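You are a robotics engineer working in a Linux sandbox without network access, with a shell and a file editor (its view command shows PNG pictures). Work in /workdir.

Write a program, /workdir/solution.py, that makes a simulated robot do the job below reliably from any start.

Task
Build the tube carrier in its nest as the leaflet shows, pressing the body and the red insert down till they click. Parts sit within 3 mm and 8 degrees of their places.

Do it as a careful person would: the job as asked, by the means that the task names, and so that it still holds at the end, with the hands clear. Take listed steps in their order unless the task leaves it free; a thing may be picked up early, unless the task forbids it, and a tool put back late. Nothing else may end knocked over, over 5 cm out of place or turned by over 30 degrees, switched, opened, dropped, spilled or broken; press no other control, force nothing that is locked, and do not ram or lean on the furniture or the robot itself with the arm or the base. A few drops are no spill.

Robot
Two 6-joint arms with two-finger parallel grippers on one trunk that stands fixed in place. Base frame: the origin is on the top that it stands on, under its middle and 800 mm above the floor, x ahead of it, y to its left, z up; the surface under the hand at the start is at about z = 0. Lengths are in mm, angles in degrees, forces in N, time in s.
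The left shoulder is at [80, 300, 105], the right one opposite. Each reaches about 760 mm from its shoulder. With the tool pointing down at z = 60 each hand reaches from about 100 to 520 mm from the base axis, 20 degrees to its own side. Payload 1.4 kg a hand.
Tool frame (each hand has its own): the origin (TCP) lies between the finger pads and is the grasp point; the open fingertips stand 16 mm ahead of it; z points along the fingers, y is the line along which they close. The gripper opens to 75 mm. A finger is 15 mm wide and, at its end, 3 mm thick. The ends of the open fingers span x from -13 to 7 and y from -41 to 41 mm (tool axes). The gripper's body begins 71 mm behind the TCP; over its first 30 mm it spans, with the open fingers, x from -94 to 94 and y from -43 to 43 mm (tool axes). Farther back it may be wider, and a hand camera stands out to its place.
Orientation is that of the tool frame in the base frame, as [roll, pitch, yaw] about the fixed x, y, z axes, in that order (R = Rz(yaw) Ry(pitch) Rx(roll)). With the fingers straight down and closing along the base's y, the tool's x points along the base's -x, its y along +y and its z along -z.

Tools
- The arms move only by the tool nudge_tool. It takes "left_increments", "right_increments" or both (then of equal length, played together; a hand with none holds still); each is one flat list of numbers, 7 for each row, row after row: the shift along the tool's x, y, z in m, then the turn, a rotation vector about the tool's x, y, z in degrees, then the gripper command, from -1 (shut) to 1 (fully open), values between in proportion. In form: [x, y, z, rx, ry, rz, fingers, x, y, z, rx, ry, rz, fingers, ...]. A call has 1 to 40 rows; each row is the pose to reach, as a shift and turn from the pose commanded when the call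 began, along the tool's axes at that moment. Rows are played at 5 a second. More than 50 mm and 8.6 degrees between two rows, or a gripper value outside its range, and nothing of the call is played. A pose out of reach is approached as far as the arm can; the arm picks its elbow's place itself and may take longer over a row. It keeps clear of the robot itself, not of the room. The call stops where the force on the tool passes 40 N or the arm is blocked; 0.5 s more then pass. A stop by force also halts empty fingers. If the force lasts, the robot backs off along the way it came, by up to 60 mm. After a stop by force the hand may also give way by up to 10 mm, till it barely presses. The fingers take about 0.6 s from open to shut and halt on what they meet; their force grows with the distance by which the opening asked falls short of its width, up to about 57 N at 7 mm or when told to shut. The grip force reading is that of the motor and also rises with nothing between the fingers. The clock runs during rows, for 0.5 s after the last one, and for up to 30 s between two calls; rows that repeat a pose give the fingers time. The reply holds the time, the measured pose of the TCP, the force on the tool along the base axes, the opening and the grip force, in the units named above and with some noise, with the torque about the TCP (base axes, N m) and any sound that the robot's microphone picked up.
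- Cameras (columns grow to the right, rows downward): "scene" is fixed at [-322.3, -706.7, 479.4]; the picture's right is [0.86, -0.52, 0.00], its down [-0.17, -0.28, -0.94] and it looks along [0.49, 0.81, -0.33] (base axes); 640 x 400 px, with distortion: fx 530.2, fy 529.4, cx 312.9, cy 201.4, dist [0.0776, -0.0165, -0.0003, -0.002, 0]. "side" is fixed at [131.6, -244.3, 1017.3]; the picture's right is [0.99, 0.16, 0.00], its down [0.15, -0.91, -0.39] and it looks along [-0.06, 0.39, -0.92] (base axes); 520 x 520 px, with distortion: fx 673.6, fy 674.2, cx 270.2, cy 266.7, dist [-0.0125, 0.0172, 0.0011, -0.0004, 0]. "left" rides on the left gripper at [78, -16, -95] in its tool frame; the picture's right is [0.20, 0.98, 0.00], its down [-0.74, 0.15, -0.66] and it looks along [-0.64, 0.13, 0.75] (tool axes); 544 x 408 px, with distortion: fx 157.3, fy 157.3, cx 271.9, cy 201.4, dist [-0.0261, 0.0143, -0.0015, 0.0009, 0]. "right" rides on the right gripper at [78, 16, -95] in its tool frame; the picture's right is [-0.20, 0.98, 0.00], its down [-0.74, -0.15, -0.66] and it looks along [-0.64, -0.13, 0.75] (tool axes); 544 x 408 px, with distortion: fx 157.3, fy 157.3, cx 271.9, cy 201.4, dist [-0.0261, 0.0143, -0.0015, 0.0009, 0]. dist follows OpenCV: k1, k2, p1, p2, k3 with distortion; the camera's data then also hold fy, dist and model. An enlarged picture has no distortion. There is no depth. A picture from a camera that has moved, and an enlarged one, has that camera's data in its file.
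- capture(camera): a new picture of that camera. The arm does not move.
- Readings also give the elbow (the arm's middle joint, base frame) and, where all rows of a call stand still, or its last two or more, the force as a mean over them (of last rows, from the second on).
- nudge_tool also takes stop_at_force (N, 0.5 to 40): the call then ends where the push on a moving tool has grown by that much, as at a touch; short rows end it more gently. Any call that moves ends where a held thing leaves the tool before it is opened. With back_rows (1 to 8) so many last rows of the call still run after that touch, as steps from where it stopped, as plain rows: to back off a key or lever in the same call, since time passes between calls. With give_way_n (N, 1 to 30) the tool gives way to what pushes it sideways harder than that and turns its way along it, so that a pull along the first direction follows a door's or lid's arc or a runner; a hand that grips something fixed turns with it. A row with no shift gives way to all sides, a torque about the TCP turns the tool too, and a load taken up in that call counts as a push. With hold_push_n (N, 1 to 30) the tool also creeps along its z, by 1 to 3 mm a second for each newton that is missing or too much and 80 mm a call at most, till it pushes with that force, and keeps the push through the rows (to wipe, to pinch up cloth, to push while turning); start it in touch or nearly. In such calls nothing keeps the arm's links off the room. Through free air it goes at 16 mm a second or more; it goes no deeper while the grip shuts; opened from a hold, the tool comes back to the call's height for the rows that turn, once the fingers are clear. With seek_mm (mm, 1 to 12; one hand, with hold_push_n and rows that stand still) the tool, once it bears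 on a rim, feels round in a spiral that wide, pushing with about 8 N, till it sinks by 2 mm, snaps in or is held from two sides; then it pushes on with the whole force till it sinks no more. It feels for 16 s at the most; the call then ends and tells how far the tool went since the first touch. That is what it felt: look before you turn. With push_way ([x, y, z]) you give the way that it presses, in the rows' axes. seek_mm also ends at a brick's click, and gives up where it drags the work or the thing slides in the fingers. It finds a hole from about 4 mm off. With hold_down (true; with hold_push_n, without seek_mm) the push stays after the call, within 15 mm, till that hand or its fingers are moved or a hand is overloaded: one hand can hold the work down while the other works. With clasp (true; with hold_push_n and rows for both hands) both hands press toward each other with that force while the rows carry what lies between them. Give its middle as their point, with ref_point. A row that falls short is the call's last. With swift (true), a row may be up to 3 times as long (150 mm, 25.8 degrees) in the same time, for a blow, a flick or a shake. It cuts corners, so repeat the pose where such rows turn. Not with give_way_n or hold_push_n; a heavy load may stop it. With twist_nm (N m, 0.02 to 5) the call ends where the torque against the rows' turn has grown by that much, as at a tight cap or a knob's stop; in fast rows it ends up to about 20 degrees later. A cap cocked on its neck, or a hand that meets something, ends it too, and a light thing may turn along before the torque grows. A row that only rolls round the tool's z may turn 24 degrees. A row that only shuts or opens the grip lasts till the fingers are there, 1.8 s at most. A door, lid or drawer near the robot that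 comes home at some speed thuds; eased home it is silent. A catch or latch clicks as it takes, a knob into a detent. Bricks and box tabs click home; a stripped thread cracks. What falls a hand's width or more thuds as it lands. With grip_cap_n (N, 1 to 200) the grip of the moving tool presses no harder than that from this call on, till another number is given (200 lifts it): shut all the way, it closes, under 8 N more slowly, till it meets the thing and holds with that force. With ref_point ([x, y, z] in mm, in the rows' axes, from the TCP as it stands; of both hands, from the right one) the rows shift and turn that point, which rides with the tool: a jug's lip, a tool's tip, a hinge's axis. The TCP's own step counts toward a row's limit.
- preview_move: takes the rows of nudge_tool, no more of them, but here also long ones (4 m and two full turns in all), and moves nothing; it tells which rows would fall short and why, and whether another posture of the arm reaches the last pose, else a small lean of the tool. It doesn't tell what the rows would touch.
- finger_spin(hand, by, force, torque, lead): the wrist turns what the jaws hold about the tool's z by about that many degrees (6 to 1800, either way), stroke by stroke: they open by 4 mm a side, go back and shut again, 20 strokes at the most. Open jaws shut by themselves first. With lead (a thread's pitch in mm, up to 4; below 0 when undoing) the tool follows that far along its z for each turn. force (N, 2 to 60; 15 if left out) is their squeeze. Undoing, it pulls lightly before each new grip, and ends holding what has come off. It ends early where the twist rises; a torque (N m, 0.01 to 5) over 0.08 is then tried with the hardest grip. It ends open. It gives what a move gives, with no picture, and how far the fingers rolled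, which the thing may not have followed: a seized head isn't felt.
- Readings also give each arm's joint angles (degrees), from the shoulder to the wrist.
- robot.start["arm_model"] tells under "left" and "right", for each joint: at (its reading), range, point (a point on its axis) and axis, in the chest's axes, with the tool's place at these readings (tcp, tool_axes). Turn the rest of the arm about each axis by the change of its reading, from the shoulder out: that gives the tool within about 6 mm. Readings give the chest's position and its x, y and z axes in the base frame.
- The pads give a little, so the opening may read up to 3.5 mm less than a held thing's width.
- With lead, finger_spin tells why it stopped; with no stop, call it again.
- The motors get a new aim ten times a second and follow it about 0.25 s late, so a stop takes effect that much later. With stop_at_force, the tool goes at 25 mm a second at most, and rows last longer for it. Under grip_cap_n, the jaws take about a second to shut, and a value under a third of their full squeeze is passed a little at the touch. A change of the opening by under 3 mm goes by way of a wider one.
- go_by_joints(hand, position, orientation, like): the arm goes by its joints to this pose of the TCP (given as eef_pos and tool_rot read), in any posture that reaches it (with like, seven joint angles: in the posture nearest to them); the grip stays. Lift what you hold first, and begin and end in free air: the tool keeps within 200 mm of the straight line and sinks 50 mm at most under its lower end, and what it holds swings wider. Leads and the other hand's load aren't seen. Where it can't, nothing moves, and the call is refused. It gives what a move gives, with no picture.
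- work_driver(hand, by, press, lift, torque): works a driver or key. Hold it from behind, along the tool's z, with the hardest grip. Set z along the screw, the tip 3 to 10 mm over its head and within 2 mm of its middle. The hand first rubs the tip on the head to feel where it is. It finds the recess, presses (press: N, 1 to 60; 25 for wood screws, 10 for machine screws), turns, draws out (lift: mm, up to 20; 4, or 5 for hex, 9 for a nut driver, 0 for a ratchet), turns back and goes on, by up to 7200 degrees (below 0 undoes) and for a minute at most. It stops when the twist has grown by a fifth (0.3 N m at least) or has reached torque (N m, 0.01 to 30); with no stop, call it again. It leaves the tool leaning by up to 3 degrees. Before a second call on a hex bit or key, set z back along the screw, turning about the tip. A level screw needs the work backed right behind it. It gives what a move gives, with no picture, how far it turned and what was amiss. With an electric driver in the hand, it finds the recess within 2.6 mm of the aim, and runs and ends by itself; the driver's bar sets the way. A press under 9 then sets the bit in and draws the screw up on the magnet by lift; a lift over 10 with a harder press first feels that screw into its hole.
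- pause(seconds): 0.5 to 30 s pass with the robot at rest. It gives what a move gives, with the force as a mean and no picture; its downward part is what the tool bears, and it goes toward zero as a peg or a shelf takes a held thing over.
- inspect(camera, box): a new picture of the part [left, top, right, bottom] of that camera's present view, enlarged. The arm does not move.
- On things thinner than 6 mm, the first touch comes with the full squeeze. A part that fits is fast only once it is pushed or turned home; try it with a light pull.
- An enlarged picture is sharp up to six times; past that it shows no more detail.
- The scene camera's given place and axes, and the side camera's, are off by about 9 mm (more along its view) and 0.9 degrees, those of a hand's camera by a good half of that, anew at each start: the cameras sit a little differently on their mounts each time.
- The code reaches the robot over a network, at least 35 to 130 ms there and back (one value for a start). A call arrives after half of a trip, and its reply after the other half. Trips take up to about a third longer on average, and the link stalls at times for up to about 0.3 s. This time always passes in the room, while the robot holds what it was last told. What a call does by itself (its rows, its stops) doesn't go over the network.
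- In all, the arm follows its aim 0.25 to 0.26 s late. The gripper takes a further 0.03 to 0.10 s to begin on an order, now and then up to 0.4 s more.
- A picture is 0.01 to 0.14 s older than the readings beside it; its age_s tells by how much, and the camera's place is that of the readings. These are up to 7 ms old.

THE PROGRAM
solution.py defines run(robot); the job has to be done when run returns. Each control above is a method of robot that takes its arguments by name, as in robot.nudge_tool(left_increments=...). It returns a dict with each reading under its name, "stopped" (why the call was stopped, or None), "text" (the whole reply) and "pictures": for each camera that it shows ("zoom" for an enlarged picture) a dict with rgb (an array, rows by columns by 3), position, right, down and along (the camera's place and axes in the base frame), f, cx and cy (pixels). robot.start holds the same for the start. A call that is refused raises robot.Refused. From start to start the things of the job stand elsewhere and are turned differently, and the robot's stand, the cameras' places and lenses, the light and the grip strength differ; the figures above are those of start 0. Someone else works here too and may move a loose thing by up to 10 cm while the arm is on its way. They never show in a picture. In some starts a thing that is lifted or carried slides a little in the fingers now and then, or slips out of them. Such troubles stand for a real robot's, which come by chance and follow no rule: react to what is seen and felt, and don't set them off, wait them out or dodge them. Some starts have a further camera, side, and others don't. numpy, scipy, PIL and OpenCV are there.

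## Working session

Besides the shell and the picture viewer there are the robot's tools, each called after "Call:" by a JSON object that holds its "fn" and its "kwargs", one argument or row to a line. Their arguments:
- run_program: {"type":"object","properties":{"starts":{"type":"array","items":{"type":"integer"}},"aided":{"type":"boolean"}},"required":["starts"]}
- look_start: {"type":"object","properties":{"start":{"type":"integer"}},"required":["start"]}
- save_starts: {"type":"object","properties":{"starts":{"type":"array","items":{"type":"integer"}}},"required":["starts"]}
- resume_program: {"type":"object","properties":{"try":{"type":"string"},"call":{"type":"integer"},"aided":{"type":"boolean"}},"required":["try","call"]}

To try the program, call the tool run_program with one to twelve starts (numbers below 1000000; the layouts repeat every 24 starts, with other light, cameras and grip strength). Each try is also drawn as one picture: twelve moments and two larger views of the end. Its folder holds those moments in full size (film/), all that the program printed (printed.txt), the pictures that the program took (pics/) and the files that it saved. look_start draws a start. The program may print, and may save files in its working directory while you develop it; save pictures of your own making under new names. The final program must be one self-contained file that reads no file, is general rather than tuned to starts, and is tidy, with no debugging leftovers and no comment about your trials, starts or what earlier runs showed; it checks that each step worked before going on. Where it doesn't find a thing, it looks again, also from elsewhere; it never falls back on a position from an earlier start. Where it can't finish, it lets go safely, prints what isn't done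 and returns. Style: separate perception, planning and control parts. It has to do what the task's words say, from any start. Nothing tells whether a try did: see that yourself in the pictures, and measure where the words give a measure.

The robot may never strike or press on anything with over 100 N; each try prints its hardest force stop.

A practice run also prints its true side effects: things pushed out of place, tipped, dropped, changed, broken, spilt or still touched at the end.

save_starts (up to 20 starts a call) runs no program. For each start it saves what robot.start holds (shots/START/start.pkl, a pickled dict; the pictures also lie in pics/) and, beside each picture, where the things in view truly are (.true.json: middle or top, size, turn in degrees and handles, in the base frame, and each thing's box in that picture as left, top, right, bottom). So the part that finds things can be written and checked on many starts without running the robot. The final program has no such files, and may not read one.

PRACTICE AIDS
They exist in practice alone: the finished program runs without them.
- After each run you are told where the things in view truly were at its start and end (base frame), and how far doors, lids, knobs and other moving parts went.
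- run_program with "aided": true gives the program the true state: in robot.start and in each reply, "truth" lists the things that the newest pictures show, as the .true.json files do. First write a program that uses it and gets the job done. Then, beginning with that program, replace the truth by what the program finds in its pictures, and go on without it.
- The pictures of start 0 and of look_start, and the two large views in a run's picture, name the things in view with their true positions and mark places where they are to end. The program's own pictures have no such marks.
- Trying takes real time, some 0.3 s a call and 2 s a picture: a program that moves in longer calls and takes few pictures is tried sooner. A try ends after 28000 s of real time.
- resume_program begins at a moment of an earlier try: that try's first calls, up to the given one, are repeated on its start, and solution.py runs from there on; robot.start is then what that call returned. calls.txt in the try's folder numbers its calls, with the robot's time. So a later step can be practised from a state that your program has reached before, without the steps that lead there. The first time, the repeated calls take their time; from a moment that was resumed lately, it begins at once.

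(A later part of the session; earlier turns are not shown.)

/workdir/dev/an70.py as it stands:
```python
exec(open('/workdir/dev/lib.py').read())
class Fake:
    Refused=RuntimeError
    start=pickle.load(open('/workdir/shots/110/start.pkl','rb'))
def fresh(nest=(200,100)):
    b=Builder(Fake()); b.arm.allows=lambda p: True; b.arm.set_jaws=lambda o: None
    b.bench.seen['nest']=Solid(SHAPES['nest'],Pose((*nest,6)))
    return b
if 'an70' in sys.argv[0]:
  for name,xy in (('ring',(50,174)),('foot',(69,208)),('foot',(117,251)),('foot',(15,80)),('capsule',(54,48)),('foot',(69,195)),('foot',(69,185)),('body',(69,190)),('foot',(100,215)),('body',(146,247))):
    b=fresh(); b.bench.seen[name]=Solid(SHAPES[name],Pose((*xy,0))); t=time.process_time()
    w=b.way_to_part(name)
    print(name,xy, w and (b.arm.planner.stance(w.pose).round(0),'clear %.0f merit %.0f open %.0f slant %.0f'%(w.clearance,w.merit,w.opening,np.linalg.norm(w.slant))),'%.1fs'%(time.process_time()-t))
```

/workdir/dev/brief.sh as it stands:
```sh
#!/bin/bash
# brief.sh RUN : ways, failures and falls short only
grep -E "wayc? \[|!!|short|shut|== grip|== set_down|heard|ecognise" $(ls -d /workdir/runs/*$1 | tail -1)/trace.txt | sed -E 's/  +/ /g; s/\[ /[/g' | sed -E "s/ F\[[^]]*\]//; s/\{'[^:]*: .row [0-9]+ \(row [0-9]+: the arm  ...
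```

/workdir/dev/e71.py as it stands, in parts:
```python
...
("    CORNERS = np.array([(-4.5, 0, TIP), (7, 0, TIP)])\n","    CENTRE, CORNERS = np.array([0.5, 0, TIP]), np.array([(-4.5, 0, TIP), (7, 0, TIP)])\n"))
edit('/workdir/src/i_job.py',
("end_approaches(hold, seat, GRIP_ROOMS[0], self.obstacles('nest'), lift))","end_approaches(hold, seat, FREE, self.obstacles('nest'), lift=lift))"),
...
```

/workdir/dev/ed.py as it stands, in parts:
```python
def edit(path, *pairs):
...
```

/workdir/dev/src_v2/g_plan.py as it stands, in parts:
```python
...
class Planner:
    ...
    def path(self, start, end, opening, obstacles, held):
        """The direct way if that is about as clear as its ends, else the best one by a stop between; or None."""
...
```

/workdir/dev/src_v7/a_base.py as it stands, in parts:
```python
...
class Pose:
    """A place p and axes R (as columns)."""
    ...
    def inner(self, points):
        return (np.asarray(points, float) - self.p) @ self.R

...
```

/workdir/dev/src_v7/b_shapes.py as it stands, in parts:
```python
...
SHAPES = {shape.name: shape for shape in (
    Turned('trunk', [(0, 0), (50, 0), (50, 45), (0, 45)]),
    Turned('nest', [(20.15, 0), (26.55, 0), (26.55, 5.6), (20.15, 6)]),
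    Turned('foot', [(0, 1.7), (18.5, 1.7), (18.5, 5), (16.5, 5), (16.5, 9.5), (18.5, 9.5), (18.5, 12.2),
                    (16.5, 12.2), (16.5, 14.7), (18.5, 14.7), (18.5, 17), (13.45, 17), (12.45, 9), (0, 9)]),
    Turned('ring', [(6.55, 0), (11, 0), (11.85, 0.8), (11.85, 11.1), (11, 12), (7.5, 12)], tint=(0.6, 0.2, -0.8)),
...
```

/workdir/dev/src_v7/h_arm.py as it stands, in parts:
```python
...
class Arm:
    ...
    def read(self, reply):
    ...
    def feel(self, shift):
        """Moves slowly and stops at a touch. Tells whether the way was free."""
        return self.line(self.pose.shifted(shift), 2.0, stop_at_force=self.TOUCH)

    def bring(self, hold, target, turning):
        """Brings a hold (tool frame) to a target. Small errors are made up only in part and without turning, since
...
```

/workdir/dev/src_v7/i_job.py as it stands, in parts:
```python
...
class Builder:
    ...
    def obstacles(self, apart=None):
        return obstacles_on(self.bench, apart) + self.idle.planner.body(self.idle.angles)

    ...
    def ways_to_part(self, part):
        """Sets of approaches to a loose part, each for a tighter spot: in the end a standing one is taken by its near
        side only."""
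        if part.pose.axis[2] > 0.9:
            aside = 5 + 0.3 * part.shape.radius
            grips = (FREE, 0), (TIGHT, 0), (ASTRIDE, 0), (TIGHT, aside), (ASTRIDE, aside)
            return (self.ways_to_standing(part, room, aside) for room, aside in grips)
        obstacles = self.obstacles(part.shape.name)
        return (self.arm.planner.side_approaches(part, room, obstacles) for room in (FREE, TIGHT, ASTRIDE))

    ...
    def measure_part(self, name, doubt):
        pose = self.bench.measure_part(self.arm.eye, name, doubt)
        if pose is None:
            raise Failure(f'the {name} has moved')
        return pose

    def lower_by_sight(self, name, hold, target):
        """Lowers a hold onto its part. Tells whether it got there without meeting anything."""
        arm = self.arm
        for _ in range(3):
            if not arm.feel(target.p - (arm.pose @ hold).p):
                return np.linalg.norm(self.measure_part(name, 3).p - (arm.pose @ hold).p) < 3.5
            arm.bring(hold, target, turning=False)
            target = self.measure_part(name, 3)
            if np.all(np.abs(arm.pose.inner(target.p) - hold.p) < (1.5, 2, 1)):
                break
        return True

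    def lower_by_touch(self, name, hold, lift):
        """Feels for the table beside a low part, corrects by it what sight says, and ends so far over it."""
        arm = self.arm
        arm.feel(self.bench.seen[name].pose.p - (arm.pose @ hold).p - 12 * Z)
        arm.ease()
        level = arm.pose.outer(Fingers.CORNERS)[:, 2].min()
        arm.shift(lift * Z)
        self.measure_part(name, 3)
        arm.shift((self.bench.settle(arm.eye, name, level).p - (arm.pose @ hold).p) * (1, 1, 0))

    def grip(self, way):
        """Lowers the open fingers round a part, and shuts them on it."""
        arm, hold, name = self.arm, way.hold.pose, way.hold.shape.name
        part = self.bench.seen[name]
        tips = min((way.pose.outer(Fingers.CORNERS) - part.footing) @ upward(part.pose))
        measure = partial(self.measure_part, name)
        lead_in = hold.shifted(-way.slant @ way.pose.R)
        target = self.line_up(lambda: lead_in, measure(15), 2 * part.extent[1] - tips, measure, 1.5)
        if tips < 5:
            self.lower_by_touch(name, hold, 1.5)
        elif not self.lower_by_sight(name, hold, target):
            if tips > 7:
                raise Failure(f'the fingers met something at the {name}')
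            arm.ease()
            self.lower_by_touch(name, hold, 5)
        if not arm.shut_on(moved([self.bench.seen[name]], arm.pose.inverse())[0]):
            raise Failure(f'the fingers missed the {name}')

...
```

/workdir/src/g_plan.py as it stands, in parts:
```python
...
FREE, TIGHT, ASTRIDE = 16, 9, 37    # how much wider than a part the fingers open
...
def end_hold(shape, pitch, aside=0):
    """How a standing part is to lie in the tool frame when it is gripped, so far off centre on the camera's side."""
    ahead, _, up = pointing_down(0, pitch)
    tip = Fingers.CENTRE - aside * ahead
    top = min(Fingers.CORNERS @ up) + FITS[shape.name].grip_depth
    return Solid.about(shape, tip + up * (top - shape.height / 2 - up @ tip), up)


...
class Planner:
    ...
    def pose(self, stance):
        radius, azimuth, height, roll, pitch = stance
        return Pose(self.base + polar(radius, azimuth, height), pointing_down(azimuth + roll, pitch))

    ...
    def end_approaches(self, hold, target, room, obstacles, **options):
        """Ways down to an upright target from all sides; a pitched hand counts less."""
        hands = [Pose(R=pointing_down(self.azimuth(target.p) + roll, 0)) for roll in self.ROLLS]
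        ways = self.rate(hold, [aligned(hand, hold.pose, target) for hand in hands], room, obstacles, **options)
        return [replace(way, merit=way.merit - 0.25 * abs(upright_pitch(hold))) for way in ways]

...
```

```bash
cd /workdir; python - <<'E'
import sys; sys.path.insert(0,'/workdir/dev')
from ed import edit
edit('/workdir/src/i_job.py',
("            grips = (FREE, 0), (TIGHT, 0), (ASTRIDE, 0), (TIGHT, aside), (ASTRIDE, aside)\n",
 "            grips = (FREE, 0), (TIGHT, 0), (ASTRIDE, 0), (TIGHT, aside)\n"),
(('    def lower_by_sight(self','    def lower_by_touch'),'''    def lower_by_sight(self, name, hold, target):
        """Lowers a hold onto its part, till it meets something. Tells whether it got there."""
        arm = self.arm
        for _ in range(3):
            free = arm.feel(target.p - (arm.pose @ hold).p)
            if free:
                arm.bring(hold, target, turning=False)
            target = self.measure_part(name, 3)
            miss = np.abs(arm.pose.inner(target.p) - hold.p)
            if not free or np.all(miss < (1.5, 2, 1)):
                break
        return np.linalg.norm(miss) < 3.5

'''),
("f'the fingers met something at the {name}'","f'the fingers do not get round the {name}'"))
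E
python dev/an70.py; dev/mk.sh; rm -r dev/src_v7; cp -r src dev/src_v7
```

```text
ring (50, 174) (array([130., -94.,  23.,  10., -10.]), 'clear 2 merit -0 open 40 slant 0') 10.2s
foot (69, 208) None 9.9s
foot (117, 251) (array([ 86., -35.,  25.,  34., -10.]), 'clear 5 merit -10 open 46 slant 11') 8.3s
foot (15, 80) (array([ 217., -102.,   26.,   21.,   30.]), 'clear 7 merit -1 open 53 slant 0') 2.6s
capsule (54, 48) (array([247., -90.,  22., 129., -28.]), 'clear 13 merit 3 open 28 slant 0') 2.6s
foot (69, 195) (array([118., -83.,  25.,  18., -10.]), 'clear 3 merit -10 open 46 slant 11') 10.2s
foot (69, 185) (array([118., -85.,  25.,  19., -10.]), 'clear 1 merit -2 open 74 slant 0') 10.0s
body (69, 190) (array([123., -83.,  32.,  18., -10.]), 'clear 5 merit -10 open 41 slant 10') 10.1s
foot (100, 215) (array([ 96., -64.,  25.,  39., -10.]), 'clear -0 merit -4 open 74 slant 0') 10.6s
body (146, 247) (array([103., -30.,  32.,  39., -10.]), 'clear 20 merit 12 open 48 slant 0') 3.0s
1865 solution.py
```

Call:
{"fn": "run_program", "kwargs": {
  "starts": [121,122,123,124,125,126,127,128,129,133,157,181],
  "aided": true
}}

```text
start 121: the program ran to its end; ended at 335 s after 314 calls; force stops 0; side effects: none; picture: runs/057_start121/film.png
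truly, at the start (base frame, mm): ribbed carrier foot middle [164.0, 141.0, 9.0], turned 147.0 degrees; brass ballast ring middle [288.0, 163.0, 6.0], turned -180.0 degrees; blue chip capsule middle [14.0, 114.0, 6.0], turned -116.0 degrees; numbered carrier body middle [132.0, -79.0, 15.0], turned 66.0 degrees; red funnel insert middle [250.0, 94.0, 14.0], turned 72.0 degrees; red plug middle [377.0, -327.0, 7.0], turned -90.0 degrees; red plug middle [377.0, -263.0, 7.0], turned -90.0 degrees; blue plug middle [377.0, -393.0, 7.0], turned -90.0 degrees; carrier leaflet middle [431.0, 237.0, 133.0], turned -89.0 degrees; green plug middle [377.0, -197.0, 7.0], turned -90.0 degrees; red lead middle [250.0, -295.0, 3.0]; green plug middle [377.0, -133.0, 7.0], turned -90.0 degrees; green lead middle [250.0, -165.0, 3.0]
truly, at the end (base frame, mm): ribbed carrier foot middle [182.0, 50.0, 15.0], turned 123.0 degrees; brass ballast ring middle [182.0, 50.0, 21.0], turned -144.0 degrees; blue chip capsule middle [183.0, 49.0, 21.0], turned -154.0 degrees; numbered carrier body middle [182.0, 50.0, 38.0], turned 112.0 degrees; red funnel insert middle [182.0, 50.0, 46.0], turned 73.0 degrees; red plug middle [377.0, -327.0, 7.0], turned -90.0 degrees; red plug middle [377.0, -263.0, 7.0], turned -90.0 degrees; blue plug middle [377.0, -393.0, 7.0], turned -90.0 degrees; green plug middle [377.0, -197.0, 7.0], turned -90.0 degrees; carrier leaflet middle [431.0, 237.0, 133.0], turned -89.0 degrees; red lead middle [250.0, -295.0, 3.0]; green plug middle [377.0, -133.0, 7.0], turned -90.0 degrees; green lead middle [250.0, -165.0, 3.0]
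#240 snap
#307 snap
END calls 314 pics 102 t 335 real 937 cpu 119 mem 186

start 122: the program ran to its end; ended at 576 s after 501 calls; force stops 0; side effects: none; picture: runs/057_start122/film.png
truly, at the start (base frame, mm): ribbed carrier foot middle [269.0, 397.0, 9.0], turned 20.0 degrees; brass ballast ring middle [81.0, 80.0, 6.0], turned -165.0 degrees; blue chip capsule middle [146.0, -111.0, 6.0], turned -70.0 degrees; numbered carrier body middle [80.0, 140.0, 15.0], turned -125.0 degrees; red funnel insert middle [293.0, 304.0, 14.0], turned 107.0 degrees; blue plug middle [377.0, -293.0, 7.0], turned -90.0 degrees; red plug middle [377.0, -227.0, 7.0], turned -90.0 degrees; carrier leaflet middle [454.0, 302.0, 133.0], turned -90.0 degrees; red plug middle [377.0, -163.0, 7.0], turned -90.0 degrees; red lead middle [250.0, -195.0, 3.0]; green plug middle [377.0, -97.0, 7.0], turned -90.0 degrees; green plug middle [377.0, -33.0, 7.0], turned -90.0 degrees; green lead middle [250.0, -65.0, 3.0]
truly, at the end (base frame, mm): ribbed carrier foot middle [182.0, 150.0, 15.0], turned -36.0 degrees; brass ballast ring middle [182.0, 150.0, 21.0], turned -172.0 degrees; blue chip capsule middle [181.0, 150.0, 21.0], turned -123.0 degrees; numbered carrier body middle [182.0, 150.0, 38.0], turned -113.0 degrees; red funnel insert middle [182.0, 150.0, 46.0], turned 31.0 degrees; blue plug middle [377.0, -293.0, 7.0], turned -90.0 degrees; red plug middle [377.0, -227.0, 7.0], turned -90.0 degrees; red plug middle [377.0, -163.0, 7.0], turned -90.0 degrees; carrier leaflet middle [454.0, 302.0, 133.0], turned -90.0 degrees; red lead middle [250.0, -195.0, 3.0]; green plug middle [377.0, -97.0, 7.0], turned -90.0 degrees; green plug middle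 [377.0, -33.0, 7.0], turned -90.0 degrees; green lead middle [250.0, -65.0, 3.0]
#236 snap
#269 stopped in row 20 (left hand): the held thing left the tool; the comma
#269 !! place: the insert is not in the fingers
#306 stopped in row 18 (left hand): the force on the tool changed by as muc
#347 !! pick: the insert is not in the fingers
#398 stopped in row 18 (left hand): the force on the tool changed by as muc
#439 stopped in row 12 (left hand): the force on the tool changed by as muc
#494 snap
END calls 501 pics 162 t 576 real 1410 cpu 242 mem 179

start 123: the program ran to its end; ended at 359 s after 334 calls; force stops 0; side effects: none; picture: runs/057_start123/film.png
truly, at the start (base frame, mm): ribbed carrier foot middle [186.0, 93.0, 9.0], turned 175.0 degrees; brass ballast ring middle [177.0, 147.0, 6.0], turned 118.0 degrees; blue chip capsule middle [196.0, -33.0, 6.0], turned 46.0 degrees; numbered carrier body middle [119.0, 175.0, 15.0], turned -113.0 degrees; red funnel insert middle [158.0, -106.0, 14.0], turned 94.0 degrees; red plug middle [327.0, -313.0, 7.0], turned -90.0 degrees; green plug middle [327.0, -247.0, 7.0], turned -90.0 degrees; red plug middle [327.0, -377.0, 7.0], turned -90.0 degrees; green plug middle [327.0, -183.0, 7.0], turned -90.0 degrees; red lead middle [200.0, -345.0, 3.0]; green lead middle [200.0, -215.0, 3.0]; blue plug middle [327.0, -443.0, 7.0], turned -90.0 degrees; carrier leaflet middle [357.0, 224.0, 133.0], turned -93.0 degrees; label roll middle [591.0, 643.0, 147.0], turned -180.0 degrees
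truly, at the end (base frame, mm): ribbed carrier foot middle [133.0, -1.0, 15.0], turned -163.0 degrees; brass ballast ring middle [133.0, -2.0, 21.0], turned 116.0 degrees; blue chip capsule middle [133.0, -2.0, 21.0], turned 26.0 degrees; numbered carrier body middle [133.0, -1.0, 38.0], turned -161.0 degrees; red funnel insert middle [133.0, -1.0, 46.0], turned 64.0 degrees; red plug middle [327.0, -313.0, 7.0], turned -90.0 degrees; green plug middle [327.0, -247.0, 7.0], turned -90.0 degrees; red plug middle [327.0, -377.0, 7.0], turned -90.0 degrees; carrier leaflet middle [357.0, 224.0, 133.0], turned -93.0 degrees; green plug middle [327.0, -183.0, 7.0], turned -90.0 degrees; red lead middle [200.0, -345.0, 3.0]; green lead middle [200.0, -215.0, 3.0]; blue plug middle [327.0, -443.0, 7.0], turned -90.0 degrees
#271 snap
#325 snap
END calls 334 pics 109 t 359 real 1017 cpu 143 mem 196

start 124: the program ran to its end; ended at 314 s after 285 calls; force stops 0; side effects: none; picture: runs/057_start124/film.png
truly, at the start (base frame, mm): ribbed carrier foot middle [231.0, 44.0, 9.0], turned 74.0 degrees; brass ballast ring middle [53.0, 68.0, 6.0], turned 151.0 degrees; blue chip capsule middle [111.0, 142.0, 6.0], turned -144.0 degrees; numbered carrier body middle [222.0, 241.0, 15.0], turned 166.0 degrees; red funnel insert middle [190.0, 342.0, 14.0], turned -19.0 degrees; carrier leaflet middle [408.0, 328.0, 133.0], turned -92.0 degrees; blue plug middle [377.0, -293.0, 7.0], turned -90.0 degrees; red plug middle [377.0, -227.0, 7.0], turned -90.0 degrees; red plug middle [377.0, -163.0, 7.0], turned -90.0 degrees; red lead middle [250.0, -195.0, 3.0]; green plug middle [377.0, -97.0, 7.0], turned -90.0 degrees; green plug middle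 [377.0, -33.0, 7.0], turned -90.0 degrees; green lead middle [250.0, -65.0, 3.0]
truly, at the end (base frame, mm): ribbed carrier foot middle [182.0, 150.0, 15.0], turned 78.0 degrees; brass ballast ring middle [182.0, 150.0, 21.0], turned 21.0 degrees; blue chip capsule middle [182.0, 151.0, 21.0], turned -72.0 degrees; numbered carrier body middle [182.0, 150.0, 38.0], turned -112.0 degrees; red funnel insert middle [182.0, 150.0, 46.0], turned -124.0 degrees; blue plug middle [377.0, -293.0, 7.0], turned -90.0 degrees; red plug middle [377.0, -227.0, 7.0], turned -90.0 degrees; carrier leaflet middle [408.0, 328.0, 133.0], turned -92.0 degrees; red plug middle [377.0, -163.0, 7.0], turned -90.0 degrees; red lead middle [250.0, -195.0, 3.0]; green plug middle [377.0, -97.0, 7.0], turned -90.0 degrees; green plug middle [377.0, -33.0, 7.0], turned -90.0 degrees; green lead middle [250.0, -65.0, 3.0]
#221 snap
#277 snap
END calls 285 pics 92 t 314 real 848 cpu 101 mem 173

start 125: the program ran to its end; ended at 674 s after 551 calls; force stops 0; side effects: none; picture: runs/057_start125/film.png
truly, at the start (base frame, mm): ribbed carrier foot middle [274.0, 334.0, 9.0], turned 32.0 degrees; brass ballast ring middle [305.0, 142.0, 6.0], turned -77.0 degrees; blue chip capsule middle [268.0, 146.0, 6.0], turned 161.0 degrees; numbered carrier body middle [173.0, 244.0, 15.0], turned 56.0 degrees; red funnel insert middle [223.0, 57.0, 14.0], turned -128.0 degrees; blue plug middle [377.0, -293.0, 7.0], turned -90.0 degrees; red plug middle [377.0, -227.0, 7.0], turned -90.0 degrees; carrier leaflet middle [461.0, 305.0, 133.0], turned -89.0 degrees; red plug middle [377.0, -163.0, 7.0], turned -90.0 degrees; red lead middle [250.0, -195.0, 3.0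]; green plug middle [377.0, -97.0, 7.0], turned -90.0 degrees; green plug middle [377.0, -33.0, 7.0], turned -90.0 degrees; green lead middle [250.0, -65.0, 3.0]
truly, at the end (base frame, mm): ribbed carrier foot middle [183.0, 150.0, 15.0], turned -18.0 degrees; brass ballast ring middle [184.0, 150.0, 21.0], turned -74.0 degrees; blue chip capsule middle [184.0, 150.0, 21.0], turned 148.0 degrees; numbered carrier body middle [183.0, 150.0, 38.0], turned -10.0 degrees; red funnel insert middle [183.0, 150.0, 46.0], turned -121.0 degrees; blue plug middle [377.0, -293.0, 7.0], turned -90.0 degrees; red plug middle [377.0, -227.0, 7.0], turned -90.0 degrees; red plug middle [377.0, -163.0, 7.0], turned -90.0 degrees; red lead middle [250.0, -195.0, 3.0]; carrier leaflet middle [461.0, 305.0, 133.0], turned -89.0 degrees; green plug middle [377.0, -97.0, 7.0], turned -90.0 degrees; green plug middle [377.0, -33.0, 7.0], turned -90.0 degrees; green lead middle [250.0, -65.0, 3.0]
w 23 (left hand): the held thing left the tool; the comma
#247 !! set_down: the body is not in the fingers
#286 stopped in row 26 (left hand): the held thing left the tool; the comma
#286 !! set_down: the body is not in the fingers
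#329 stopped in row 16 (left hand): the force on the tool changed by as muc
#373 stopped in row 18 (left hand): the force on the tool changed by as muc
#408 stopped in row 14 (left hand): the force on the tool changed by as muc
#440 stopped in row 3 (left hand): the held thing left the tool; the comman
#440 !! pick: the body is not in the fingers
#489 snap
#543 snap
END calls 551 pics 173 t 674 real 1538 cpu 302 mem 205

start 126: the program ran to its end; ended at 363 s after 317 calls; force stops 0; side effects: none; picture: runs/057_start126/film.png
truly, at the start (base frame, mm): ribbed carrier foot middle [0.0, 160.0, 9.0], turned 123.0 degrees; brass ballast ring middle [215.0, -45.0, 6.0], turned -23.0 degrees; blue chip capsule middle [270.0, 19.0, 6.0], turned 84.0 degrees; numbered carrier body middle [207.0, 236.0, 15.0], turned -63.0 degrees; red funnel insert middle [148.0, 182.0, 14.0], turned 129.0 degrees; red plug middle [327.0, -327.0, 7.0], turned -90.0 degrees; red plug middle [327.0, -263.0, 7.0], turned -90.0 degrees; carrier leaflet middle [404.0, 211.0, 133.0], turned -92.0 degrees; blue plug middle [327.0, -393.0, 7.0], turned -90.0 degrees; green plug middle [327.0, -197.0, 7.0], turned -90.0 degrees; red lead middle [200.0, -295.0, 3.0]; green plug middle [327.0, -133.0, 7.0], turned -90.0 degrees; green lead middle [200.0, -165.0, 3.0]
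truly, at the end (base frame, mm): ribbed carrier foot middle [134.0, 49.0, 15.0], turned 170.0 degrees; brass ballast ring middle [134.0, 49.0, 21.0], turned -31.0 degrees; blue chip capsule middle [134.0, 50.0, 21.0], turned 94.0 degrees; numbered carrier body middle [134.0, 49.0, 38.0], turned -145.0 degrees; red funnel insert middle [134.0, 49.0, 46.0], turned 77.0 degrees; red plug middle [327.0, -327.0, 7.0], turned -90.0 degrees; red plug middle [327.0, -263.0, 7.0], turned -90.0 degrees; blue plug middle [327.0, -393.0, 7.0], turned -90.0 degrees; green plug middle [327.0, -197.0, 7.0], turned -90.0 degrees; red lead middle [200.0, -295.0, 3.0]; carrier leaflet middle [404.0, 211.0, 133.0], turned -92.0 degrees; green plug middle [327.0, -133.0, 7.0], turned -90.0 degrees; green lead middle [200.0, -165.0, 3.0]
#32 !! grip: the foot has moved
#260 snap
#310 snap
END calls 317 pics 97 t 363 real 993 cpu 166 mem 194

start 127: the program ran to its end; ended at 282 s after 299 calls; force stops 0; side effects: none; picture: runs/057_start127/film.png
truly, at the start (base frame, mm): ribbed carrier foot middle [180.0, 195.0, 9.0], turned 0.0 degrees; brass ballast ring middle [148.0, -65.0, 6.0], turned 106.0 degrees; blue chip capsule middle [152.0, -128.0, 6.0], turned -4.0 degrees; numbered carrier body middle [212.0, 124.0, 15.0], turned -46.0 degrees; red funnel insert middle [243.0, 209.0, 14.0], turned 153.0 degrees; red plug middle [377.0, -327.0, 7.0], turned -90.0 degrees; red plug middle [377.0, -263.0, 7.0], turned -90.0 degrees; blue plug middle [377.0, -393.0, 7.0], turned -90.0 degrees; green plug middle [377.0, -197.0, 7.0], turned -90.0 degrees; red lead middle [250.0, -295.0, 3.0]; carrier leaflet middle [458.0, 169.0, 133.0], turned -77.0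 degrees; green plug middle [377.0, -133.0, 7.0], turned -90.0 degrees; green lead middle [250.0, -165.0, 3.0]
truly, at the end (base frame, mm): ribbed carrier foot middle [183.0, 49.0, 15.0], turned -79.0 degrees; brass ballast ring middle [183.0, 49.0, 21.0], turned 106.0 degrees; blue chip capsule middle [183.0, 49.0, 21.0], turned -71.0 degrees; numbered carrier body middle [183.0, 49.0, 38.0], turned -39.0 degrees; red funnel insert middle [183.0, 49.0, 46.0], turned 115.0 degrees; red plug middle [377.0, -327.0, 7.0], turned -90.0 degrees; red plug middle [377.0, -263.0, 7.0], turned -90.0 degrees; blue plug middle [377.0, -393.0, 7.0], turned -90.0 degrees; green plug middle [377.0, -197.0, 7.0], turned -90.0 degrees; red lead middle [250.0, -295.0, 3.0]; green plug middle [377.0, -133.0, 7.0], turned -90.0 degrees; green lead middle [250.0, -165.0, 3.0]; carrier leaflet middle [458.0, 169.0, 133.0], turned -77.0 degrees
#233 snap
#292 snap
END calls 299 pics 99 t 282 real 803 cpu 84 mem 202

start 128: the program ran to its end; ended at 274 s after 271 calls; force stops 0; side effects: none; picture: runs/057_start128/film.png
truly, at the start (base frame, mm): ribbed carrier foot middle [244.0, 221.0, 9.0], turned -92.0 degrees; brass ballast ring middle [261.0, 317.0, 6.0], turned -140.0 degrees; blue chip capsule middle [79.0, -51.0, 6.0], turned -12.0 degrees; numbered carrier body middle [261.0, 87.0, 15.0], turned 161.0 degrees; red funnel insert middle [79.0, 41.0, 14.0], turned 115.0 degrees; red plug middle [377.0, -277.0, 7.0], turned -90.0 degrees; blue plug middle [377.0, -343.0, 7.0], turned -90.0 degrees; red plug middle [377.0, -213.0, 7.0], turned -90.0 degrees; carrier leaflet middle [464.0, 250.0, 133.0], turned -90.0 degrees; green plug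 middle [377.0, -147.0, 7.0], turned -90.0 degrees; red lead middle [250.0, -245.0, 3.0]; green plug middle [377.0, -83.0, 7.0], turned -90.0 degrees; green lead middle [250.0, -115.0, 3.0]
truly, at the end (base frame, mm): ribbed carrier foot middle [183.0, 101.0, 15.0], turned -99.0 degrees; brass ballast ring middle [183.0, 101.0, 21.0], turned 166.0 degrees; blue chip capsule middle [182.0, 101.0, 21.0], turned -82.0 degrees; numbered carrier body middle [183.0, 101.0, 38.0], turned 149.0 degrees; red funnel insert middle [183.0, 101.0, 46.0], turned 83.0 degrees; red plug middle [377.0, -277.0, 7.0], turned -90.0 degrees; blue plug middle [377.0, -343.0, 7.0], turned -90.0 degrees; red plug middle [377.0, -213.0, 7.0], turned -90.0 degrees; green plug middle [377.0, -147.0, 7.0], turned -90.0 degrees; red lead middle [250.0, -245.0, 3.0]; carrier leaflet middle [464.0, 250.0, 133.0], turned -90.0 degrees; green plug middle [377.0, -83.0, 7.0], turned -90.0 degrees; green lead middle [250.0, -115.0, 3.0]
#216 snap
#265 snap
END calls 271 pics 87 t 274 real 771 cpu 84 mem 176

start 129: the program ran to its end; ended at 286 s after 257 calls; force stops 0; side effects: none; picture: runs/057_start129/film.png
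truly, at the start (base frame, mm): ribbed carrier foot middle [234.0, 265.0, 9.0], turned 6.0 degrees; brass ballast ring middle [114.0, 115.0, 6.0], turned -86.0 degrees; blue chip capsule middle [277.0, 83.0, 6.0], turned -142.0 degrees; numbered carrier body middle [240.0, 341.0, 15.0], turned -109.0 degrees; red funnel insert middle [122.0, 202.0, 14.0], turned -88.0 degrees; blue plug middle [377.0, -293.0, 7.0], turned -90.0 degrees; red plug middle [377.0, -227.0, 7.0], turned -90.0 degrees; carrier leaflet middle [443.0, 288.0, 133.0], turned -94.0 degrees; red plug middle [377.0, -163.0, 7.0], turned -90.0 degrees; red lead middle [250.0, -195.0, 3.0]; green plug middle [377.0, -97.0, 7.0], turned -90.0 degrees; green plug middle [377.0, -33.0, 7.0], turned -90.0 degrees; green lead middle [250.0, -65.0, 3.0]
truly, at the end (base frame, mm): ribbed carrier foot middle [183.0, 151.0, 15.0], turned 5.0 degrees; brass ballast ring middle [183.0, 151.0, 21.0], turned -30.0 degrees; blue chip capsule middle [182.0, 150.0, 21.0], turned -75.0 degrees; numbered carrier body middle [183.0, 151.0, 38.0], turned -152.0 degrees; red funnel insert middle [183.0, 151.0, 46.0], turned -80.0 degrees; blue plug middle [377.0, -293.0, 7.0], turned -90.0 degrees; red plug middle [377.0, -227.0, 7.0], turned -90.0 degrees; red plug middle [377.0, -163.0, 7.0], turned -90.0 degrees; carrier leaflet middle [443.0, 288.0, 133.0], turned -94.0 degrees; red lead middle [250.0, -195.0, 3.0]; green plug middle [377.0, -97.0, 7.0], turned -90.0 degrees; green plug middle [377.0, -33.0, 7.0], turned -90.0 degrees; green lead middle [250.0, -65.0, 3.0]
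#51 stopped in row 1 (left hand): the held thing left the tool; the comman
#51 !! put_in: the foot is not in the fingers
#203 snap
#249 snap
END calls 257 pics 85 t 286 real 854 cpu 118 mem 191

start 133: the program ran to its end; ended at 446 s after 353 calls; force stops 0; side effects: none; picture: runs/057_start133/film.png
truly, at the start (base frame, mm): ribbed carrier foot middle [221.0, 174.0, 9.0], turned 178.0 degrees; brass ballast ring middle [50.0, 174.0, 6.0], turned -54.0 degrees; blue chip capsule middle [0.0, 138.0, 6.0], turned 61.0 degrees; numbered carrier body middle [290.0, 19.0, 15.0], turned -60.0 degrees; red funnel insert middle [104.0, 75.0, 14.0], turned -82.0 degrees; carrier leaflet middle [387.0, 344.0, 133.0], turned -94.0 degrees; red plug middle [377.0, -327.0, 7.0], turned -90.0 degrees; red plug middle [377.0, -263.0, 7.0], turned -90.0 degrees; blue plug middle [377.0, -393.0, 7.0], turned -90.0 degrees; green plug middle [377.0, -197.0, 7.0], turned -90.0 degrees; red lead middle [250.0, -295.0, 3.0]; green plug middle [377.0, -133.0, 7.0], turned -90.0 degrees; green lead middle [250.0, -165.0, 3.0]
truly, at the end (base frame, mm): ribbed carrier foot middle [183.0, 50.0, 15.0], turned -159.0 degrees; brass ballast ring middle [184.0, 50.0, 21.0], turned -69.0 degrees; blue chip capsule middle [183.0, 51.0, 21.0], turned -178.0 degrees; numbered carrier body middle [183.0, 50.0, 38.0], turned -74.0 degrees; red funnel insert middle [183.0, 50.0, 46.0], turned -67.0 degrees; red plug middle [377.0, -327.0, 7.0], turned -90.0 degrees; red plug middle [377.0, -263.0, 7.0], turned -90.0 degrees; blue plug middle [377.0, -393.0, 7.0], turned -90.0 degrees; green plug middle [377.0, -197.0, 7.0], turned -90.0 degrees; carrier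 leaflet middle [387.0, 344.0, 133.0], turned -94.0 degrees; red lead middle [250.0, -295.0, 3.0]; green plug middle [377.0, -133.0, 7.0], turned -90.0 degrees; green lead middle [250.0, -165.0, 3.0]
#107 !! grip: the ring has moved
#157 row 2 (row 2: the arm would meet the robot's body; short by 10.0 mm an
#242 check_seat capsule False
#293 snap
#347 snap
END calls 353 pics 102 t 446 real 1171 cpu 219 mem 178

start 157: the program ran to its end; ended at 389 s after 368 calls; force stops 0; side effects: none; picture: runs/057_start157/film.png
truly, at the start (base frame, mm): ribbed carrier foot middle [221.0, 174.0, 9.0], turned 178.0 degrees; brass ballast ring middle [50.0, 174.0, 6.0], turned -54.0 degrees; blue chip capsule middle [0.0, 138.0, 6.0], turned 61.0 degrees; numbered carrier body middle [290.0, 19.0, 15.0], turned -60.0 degrees; red funnel insert middle [104.0, 75.0, 14.0], turned -82.0 degrees; carrier leaflet middle [387.0, 344.0, 133.0], turned -94.0 degrees; red plug middle [377.0, -327.0, 7.0], turned -90.0 degrees; red plug middle [377.0, -263.0, 7.0], turned -90.0 degrees; blue plug middle [377.0, -393.0, 7.0], turned -90.0 degrees; green plug middle [377.0, -197.0, 7.0], turned -90.0 degrees; red lead middle [250.0, -295.0, 3.0]; green plug middle [377.0, -133.0, 7.0], turned -90.0 degrees; green lead middle [250.0, -165.0, 3.0]
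truly, at the end (base frame, mm): ribbed carrier foot middle [182.0, 50.0, 15.0], turned -130.0 degrees; brass ballast ring middle [181.0, 50.0, 21.0], turned -36.0 degrees; blue chip capsule middle [181.0, 49.0, 21.0], turned 23.0 degrees; numbered carrier body middle [182.0, 50.0, 38.0], turned -73.0 degrees; red funnel insert middle [182.0, 50.0, 46.0], turned -128.0 degrees; red plug middle [377.0, -327.0, 7.0], turned -90.0 degrees; red plug middle [377.0, -263.0, 7.0], turned -90.0 degrees; blue plug middle [377.0, -393.0, 7.0], turned -90.0 degrees; green plug middle [377.0, -197.0, 7.0], turned -90.0 degrees; carrier leaflet middle [387.0, 344.0, 133.0], turned -94.0 degrees; red lead middle [250.0, -295.0, 3.0]; green plug middle [377.0, -133.0, 7.0], turned -90.0 degrees; green lead middle [250.0, -165.0, 3.0]
#187 !! grip: the capsule has moved
#310 snap
#360 snap
END calls 368 pics 102 t 389 real 1027 cpu 142 mem 175

start 181: the program ran to its end; ended at 362 s after 158 calls; force stops 0; side effects: none; picture: runs/057_start181/film.png
truly, at the start (base frame, mm): ribbed carrier foot middle [221.0, 174.0, 9.0], turned 178.0 degrees; brass ballast ring middle [50.0, 174.0, 6.0], turned -54.0 degrees; blue chip capsule middle [0.0, 138.0, 6.0], turned 61.0 degrees; numbered carrier body middle [290.0, 19.0, 15.0], turned -60.0 degrees; red funnel insert middle [104.0, 75.0, 14.0], turned -82.0 degrees; carrier leaflet middle [387.0, 344.0, 133.0], turned -94.0 degrees; red plug middle [377.0, -327.0, 7.0], turned -90.0 degrees; red plug middle [377.0, -263.0, 7.0], turned -90.0 degrees; blue plug middle [377.0, -393.0, 7.0], turned -90.0 degrees; green plug middle [377.0, -197.0, 7.0], turned -90.0 degrees; red lead middle [250.0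, -295.0, 3.0]; green plug middle [377.0, -133.0, 7.0], turned -90.0 degrees; green lead middle [250.0, -165.0, 3.0]
truly, at the end (base frame, mm): ribbed carrier foot middle [184.0, 49.0, 15.0], turned -99.0 degrees; brass ballast ring middle [-4.0, 252.0, 6.0], turned -49.0 degrees; blue chip capsule middle [0.0, 138.0, 6.0], turned 61.0 degrees; numbered carrier body middle [290.0, 19.0, 15.0], turned -60.0 degrees; red funnel insert middle [104.0, 75.0, 14.0], turned -82.0 degrees; red plug middle [377.0, -327.0, 7.0], turned -90.0 degrees; red plug middle [377.0, -263.0, 7.0], turned -90.0 degrees; blue plug middle [377.0, -393.0, 7.0], turned -90.0 degrees; green plug middle [377.0, -197.0, 7.0], turned -90.0 degrees; carrier leaflet middle [387.0, 344.0, 133.0], turned -94.0 degrees; red lead middle [250.0, -295.0, 3.0]; green plug middle [377.0, -133.0, 7.0], turned -90.0 degrees; green lead middle [250.0, -165.0, 3.0]
Not put in: ring, capsule, body, insert (there is no room to grip the ring).
there is no room to grip the ring
#128 !! get_over: there is no room to grip the ring
#131 !! get_over: there is no room to grip the ring
#134 !! get_over: there is no room to grip the ring
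#137 !! get_over: there is no room to grip the ring
#140 !! get_over: there is no room to grip the ring
#143 !! get_over: there is no room to grip the ring
#146 !! get_over: there is no room to grip the ring
#149 !! get_over: there is no room to grip the ring
#152 !! get_over: there is no room to grip the ring
#155 !! get_over: there is no room to grip the ring
#155 !! add: there is no room to grip the ring
END calls 158 pics 64 t 362 real 1092 cpu 271 mem 174
```

```bash
cd /workdir; grep -n -oE "#[0-9]+ |r\[[^]]*\]" runs/057_start181/trace.txt | tr '\n' ' ' | sed -E 's/[0-9]+:#([0-9]+) +[0-9]+:r(\[[^]]*\])/\n\1 \2\n/g' | grep -E "^[0-9]+ \[" | uniq -f1; dev/brief.sh 057_start181 | head -40; dev/brief.sh 057_start133 | sed -n 5,30p
```

```text
 way [200.1 -36.9 105. -109.8 0.1] clear 27 merit 15 open 53
 wayc [206. -35.7 105. -79.7 -1.1] clear 27 merit 16 open 53
 way [206.2 -35.7 105. -49.8 -1. ] clear 27 merit 16 open 53
== grip #29 t39
 shut True op 35.8 want 37.0 upright pitch 0
#51 !! put_in: the nest is not as expected
 way [127.4 -90.9 105. 19.6 -8.8] clear 2 merit -1 open 61
 #88 recognise ring sup 0.81 axis [-0.3 -0. 10. ] mid [56.6 177.5 11.4] ev 26 OK
 wayc [125.9 -91.6 105. 10.2 -9.8] clear 3 merit 1 open 61
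 way [125.9 -91.6 105. 10.2 -9.8] clear 3 merit 1 open 61
== grip #108 t149
#112 !! grip: the ring has moved
#116 !! get_over: there is no room to grip the ring
#119 !! get_over: there is no room to grip the ring
#122 !! get_over: there is no room to grip the ring
#125 !! get_over: there is no room to grip the ring
#128 !! get_over: there is no room to grip the ring
#131 !! get_over: there is no room to grip the ring
#134 !! get_over: there is no room to grip the ring
#137 !! get_over: there is no room to grip the ring
#140 !! get_over: there is no room to grip the ring
#143 !! get_over: there is no room to grip the ring
#146 !! get_over: there is no room to grip the ring
#149 !! get_over: there is no room to grip the ring
#152 !! get_over: there is no room to grip the ring
#155 !! get_over: there is no room to grip the ring
#155 !! add: there is no room to grip the ring
 shut True op 36.2 want 37.0 upright pitch 1
 way [140.9 -90.3 105. 17.2 -10.8] clear 11 merit -9 open 33
 wayc [125.4 -92. 105. 10.4 -11.2] clear 2 merit -0 open 61
 way [125.4 -92. 105. 10.4 -11.2] clear 2 merit -0 open 61
== grip #103 t127
#107 !! grip: the ring has moved
 way [120. -60.3 105. 29.8 -8.2] clear 5 merit 2 open 40
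 #117 recognise ring sup 0.84 axis [-0.3 -0.4 10. ] mid [106.4 212.3 9.6] ev 29 OK
 wayc [120. -61.6 105. 29.8 -9.7] clear 3 merit -0 open 61
 way [120. -61.6 105. 29.8 -9.7] clear 3 merit -0 open 61
== grip #140 t195
 shut True op 23.1 want 23.7 upright pitch -10
 #157 d[3.5 0.2 -19.7] g0 -> p[105.6 207.4 34.1] op23.1 BODY short by 10.0 mm
 way [165.9 -109.1 105. 20.3 9. ] clear 0 merit -3 open 28
 #189 recognise capsule sup 0.74 axis [-0.2 -0.2 10. ] mid [6.9 135.1 9. ] ev 5 OK
 wayc [177.6 -106.4 105. 48.2 29.3] clear 24 merit -9 open 21
 way [173.6 -108. 105. -99.8 -0.2] clear 29 merit 15 open 28
 way [173.6 -108. 105. -99.8 -0.2] clear 29 merit 15 open 28
 #200 recognise capsule sup 0.83 axis [-0.3 0.3 10. ] mid [9.3 133.4 9.5] ev 7 OK
 wayc [173.8 -107.3 105. -79.6 -2.2] clear 33 merit 16 open 28
 way [173.8 -107.3 105. -79.6 -2.2] clear 33 merit 16 open 28
== grip #204 t284
 shut True op 10.5 want 11.8 upright pitch -3
 way [358.1 -49.6 105. 0.1 -1.6] clear 62 merit 18 open 48
 #251 recognise body sup 0.85 axis [-0.2 -0.2 10. ] mid [291.7 24.6 19.2] ev 71 OK
 wayc [360.4 -50. 105. 0.1 -0. ] clear 65 merit 18 open 48
```

```bash
cd /workdir; cat src/f_kin.py; grep -E "^ +#11[0-9]" runs/057_start181/trace.txt | cut -c1-200; cat > dev/an72.py <<'E'
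exec(open('/workdir/dev/an70.py').read().split("if 'an70'")[0])
b=fresh(); k=b.arm.kinematics; print(Fake.start['arm_model']['left'])
pl=b.arm.planner
for aside in (0,8.6):
  for pitch in (0,-10,-20,-28,-35):
    hold=end_hold(SHAPES['ring'],pitch,aside); part=Pose((-4,252,0))
    ws=pl.end_approaches(hold,part,TIGHT,b.obstacles('ring'),aside=aside)
    print(aside,pitch,' '.join('%.0f'%w.clearance for w in ws))
E
python dev/an72.py
```

```text
# ======================================================================================================
# Planning: the arm's kinematics
# ======================================================================================================

class Kinematics:
    """One arm, from the robot's own description of it. All methods work on many postures at once."""

    def __init__(self, model, chest):
        self.joints = [i for i, axis in enumerate(model['axis']) if np.any(axis)]
        self.home, self.range, points, axes = (np.array(model[key], float)[self.joints]
                                               for key in ('at', 'range', 'point', 'axis'))
        self.points, self.axes = chest.outer(points), unit(axes) @ chest.R.T
        self.tool = chest @ Pose(model['tcp'], np.transpose(model['tool_axes']))
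        self.base = self.points[0] * (1, 1, 0)

    def forward(self, angles):
        """The tool's places and axes, and the joints' points and axes."""
        R, p = np.tile(np.eye(3), (len(angles), 1, 1)), np.zeros((len(angles), 3))
        points, axes = [], []
        for point, axis, angle in zip(self.points, self.axes, (angles - self.home).T):
            points.append(R @ point + p)
            axes.append(R @ axis)
            R = R @ turn(axis, angle[:, None])
            p = points[-1] - R @ point
        return R @ self.tool.p + p, R @ self.tool.R, np.stack(points, axis=1), np.stack(axes, axis=1)

    def inverse(self, poses, spare):
        """The elbow-up joint angles for tool poses, so many degrees short of the limits, and whether they get there."""
        p, R = np.array([pose.p for pose in poses]), np.array([pose.R for pose in poses])
        azimuth = np.degrees(np.arctan2(p[:, 1] - self.base[1], p[:, 0] - self.base[0]))
        heading = np.degrees(np.arctan2(-R[:, 0, 1], R[:, 1, 1]))
        angles = np.tile([0.0, 10, 110, 60, 90, 0], (len(poses), 1))
        angles[:, 0] = azimuth * np.sign(self.axes[0, 2])
        angles[:, 5] = wrap(heading - azimuth) * np.sign(self.axes[5, 2])
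        for _ in range(20):
            now_p, now_R, points, axes = self.forward(angles)
            miss = np.hstack([p - now_p, 200 * np.radians(rotation_vector(R @ now_R.transpose(0, 2, 1)))])
            if np.abs(miss).max() < 0.1:
                break
            slopes = np.concatenate([np.cross(axes, now_p[:, None] - points), 200 * axes], axis=2)
            damped = slopes @ slopes.transpose(0, 2, 1) + 25 * np.eye(6)
            step = np.linalg.solve(damped, slopes @ miss[..., None])[..., 0]
            step = np.degrees(step) * np.minimum(1, 0.45 / np.maximum(np.abs(step).max(axis=1, keepdims=True), 1e-9))
            angles = np.clip(angles + step, self.range[:, 0] + spare, self.range[:, 1] - spare)
        return angles, np.linalg.norm(miss, axis=1) < 0.5


   #110 t151 l n3 d[-8.9 -0.7 49.3] g61  -> p[ 56.3 173.   55.7] F[-0.6 -0.5 -0.1] op60.3 
   #111 t152 l n1 d[0.3 0.3 1. ] g61  -> p[ 56.7 173.8  54.6] F[0.3 0.4 0.1] op60.3 
  #112 look ring p[ 48.5 179.7   8.6] lean[-2.  -0.2] sup 0.04 in tool [-1.  -8.5 46.3]
   #113 t153 l n2 d[0. 0. 0.] g72  -> p[ 57.2 173.6  54.5] F[-0.6 -0.4 -0.2] op72.2 
   #114 t154 l n3 d[  8.8   1.5 -49.7] g72  -> p[ 57.6 174.3 103.7] F[-0.2  0.3 -0.9] op72.2 
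  #116 identify [('ring', 0.96), ('insert', 0.78), ('body', 0.67), ('capsule', 0.58), ('foot', 0.56)] [  2. 254.   0.] -> ring p[  3.  253.3   4.3] lean[-0.9 -0.6] sup 0.97
   #117 t171 l n2 d[-0.  0. -0.] g75  -> p[ 57.4 174.  104. ] F[0.1 0.1 0.2] op75.0 
  #119 identify [('ring', 0.95), ('insert', 0.78), ('body', 0.67), ('capsule', 0.58), ('foot', 0.56)] [  2. 254.   0.] -> ring p[  3.  253.3   4.2] lean[-1.1 -0.8] sup 0.97
{'at': [0.45, 4.75, 0.0, 99.58, 76.76, 89.65, 0.45], 'range': [[-148.0, 173.0], [-88.0, 118.0], [0.0, 0.0], [2.0, 175.0], [-88.0, 88.0], [2.0, 178.0], [-118.0, 118.0]], 'point': [[60.0, 300.0, -40.9], [80.0, 299.8, 0.0], [80.0, 299.8, 0.0], [101.9, 299.6, 263.1], [354.1, 297.7, 260.6], [392.2, 297.4, 185.9], [352.0, 297.5, 151.3]], 'axis': [[0.0, 0.0, -1.0], [0.0078, 1.0, 0.0], [0.0, 0.0, 0.0], [0.0078, 1.0, 0.0], [0.0078, 1.0, 0.0], [0.9998, -0.0078, -0.0192], [0.0192, 0.006, 0.9998]], 'slides': [False, False, False, False, False, False, False], 'tcp': [305.5, 296.7, 21.2], 'tool_axes': [[-0.9998, 0.0, 0.0192], [-0.0001, 1.0, -0.006], [-0.0192, -0.006, -0.9998]]}
0 0 -inf -inf -inf -inf -inf -inf -24 -20 -13 -13 -24 -36 -47 -33 -24 -14 -13 -14 -14 -20 -24 -25 -26 -28 -33 -inf -inf
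0 -10 -inf -inf -inf -inf -inf -inf -inf -inf -8 -18 -27 -37 -39 -30 -21 -13 -11 -12 -13 -16 -21 -28 -29 -29 -30 -37 -inf
0 -20 -inf -inf -inf -inf -inf -inf -inf -inf -inf -inf -inf -inf -inf -inf -inf -inf -inf -inf -inf -18 -22 -27 -31 -33 -34 -34 -inf
0 -28 -inf -inf -inf -inf -inf -inf -inf -inf -inf -inf -inf -inf -inf -inf -inf -inf -inf -inf -inf -inf -inf -inf -inf -inf -34 -inf -inf
0 -35 -inf -inf -inf -inf -inf -inf -inf -inf -inf -inf -inf -inf -inf -inf -inf -inf -inf -inf -inf -inf -inf -inf -inf -inf -inf -inf -inf
8.6 0 -inf -inf -inf -inf -inf -inf -inf -inf -8 -19 -29 -38 -45 -36 -27 -17 -11 -12 -13 -16 -21 -23 -27 -29 -33 -37 -inf
8.6 -10 -inf -inf -inf -inf -inf -inf -inf -inf -inf -20 -26 -33 -32 -27 -20 -12 -8 -10 -13 -16 -21 -27 -29 -29 -29 -37 -43
8.6 -20 -inf -inf -inf -inf -inf -inf -inf -inf -inf -inf -inf -inf -inf -inf -inf -inf -inf -inf -inf -inf -21 -27 -33 -34 -34 -34 -42
8.6 -28 -inf -inf -inf -inf -inf -inf -inf -inf -inf -inf -inf -inf -inf -inf -inf -inf -inf -inf -inf -inf -inf -inf -inf -inf -inf -34 -inf
8.6 -35 -inf -inf -inf -inf -inf -inf -inf -inf -inf -inf -inf -inf -inf -inf -inf -inf -inf -inf -inf -inf -inf -inf -inf -inf -inf -inf -inf
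```

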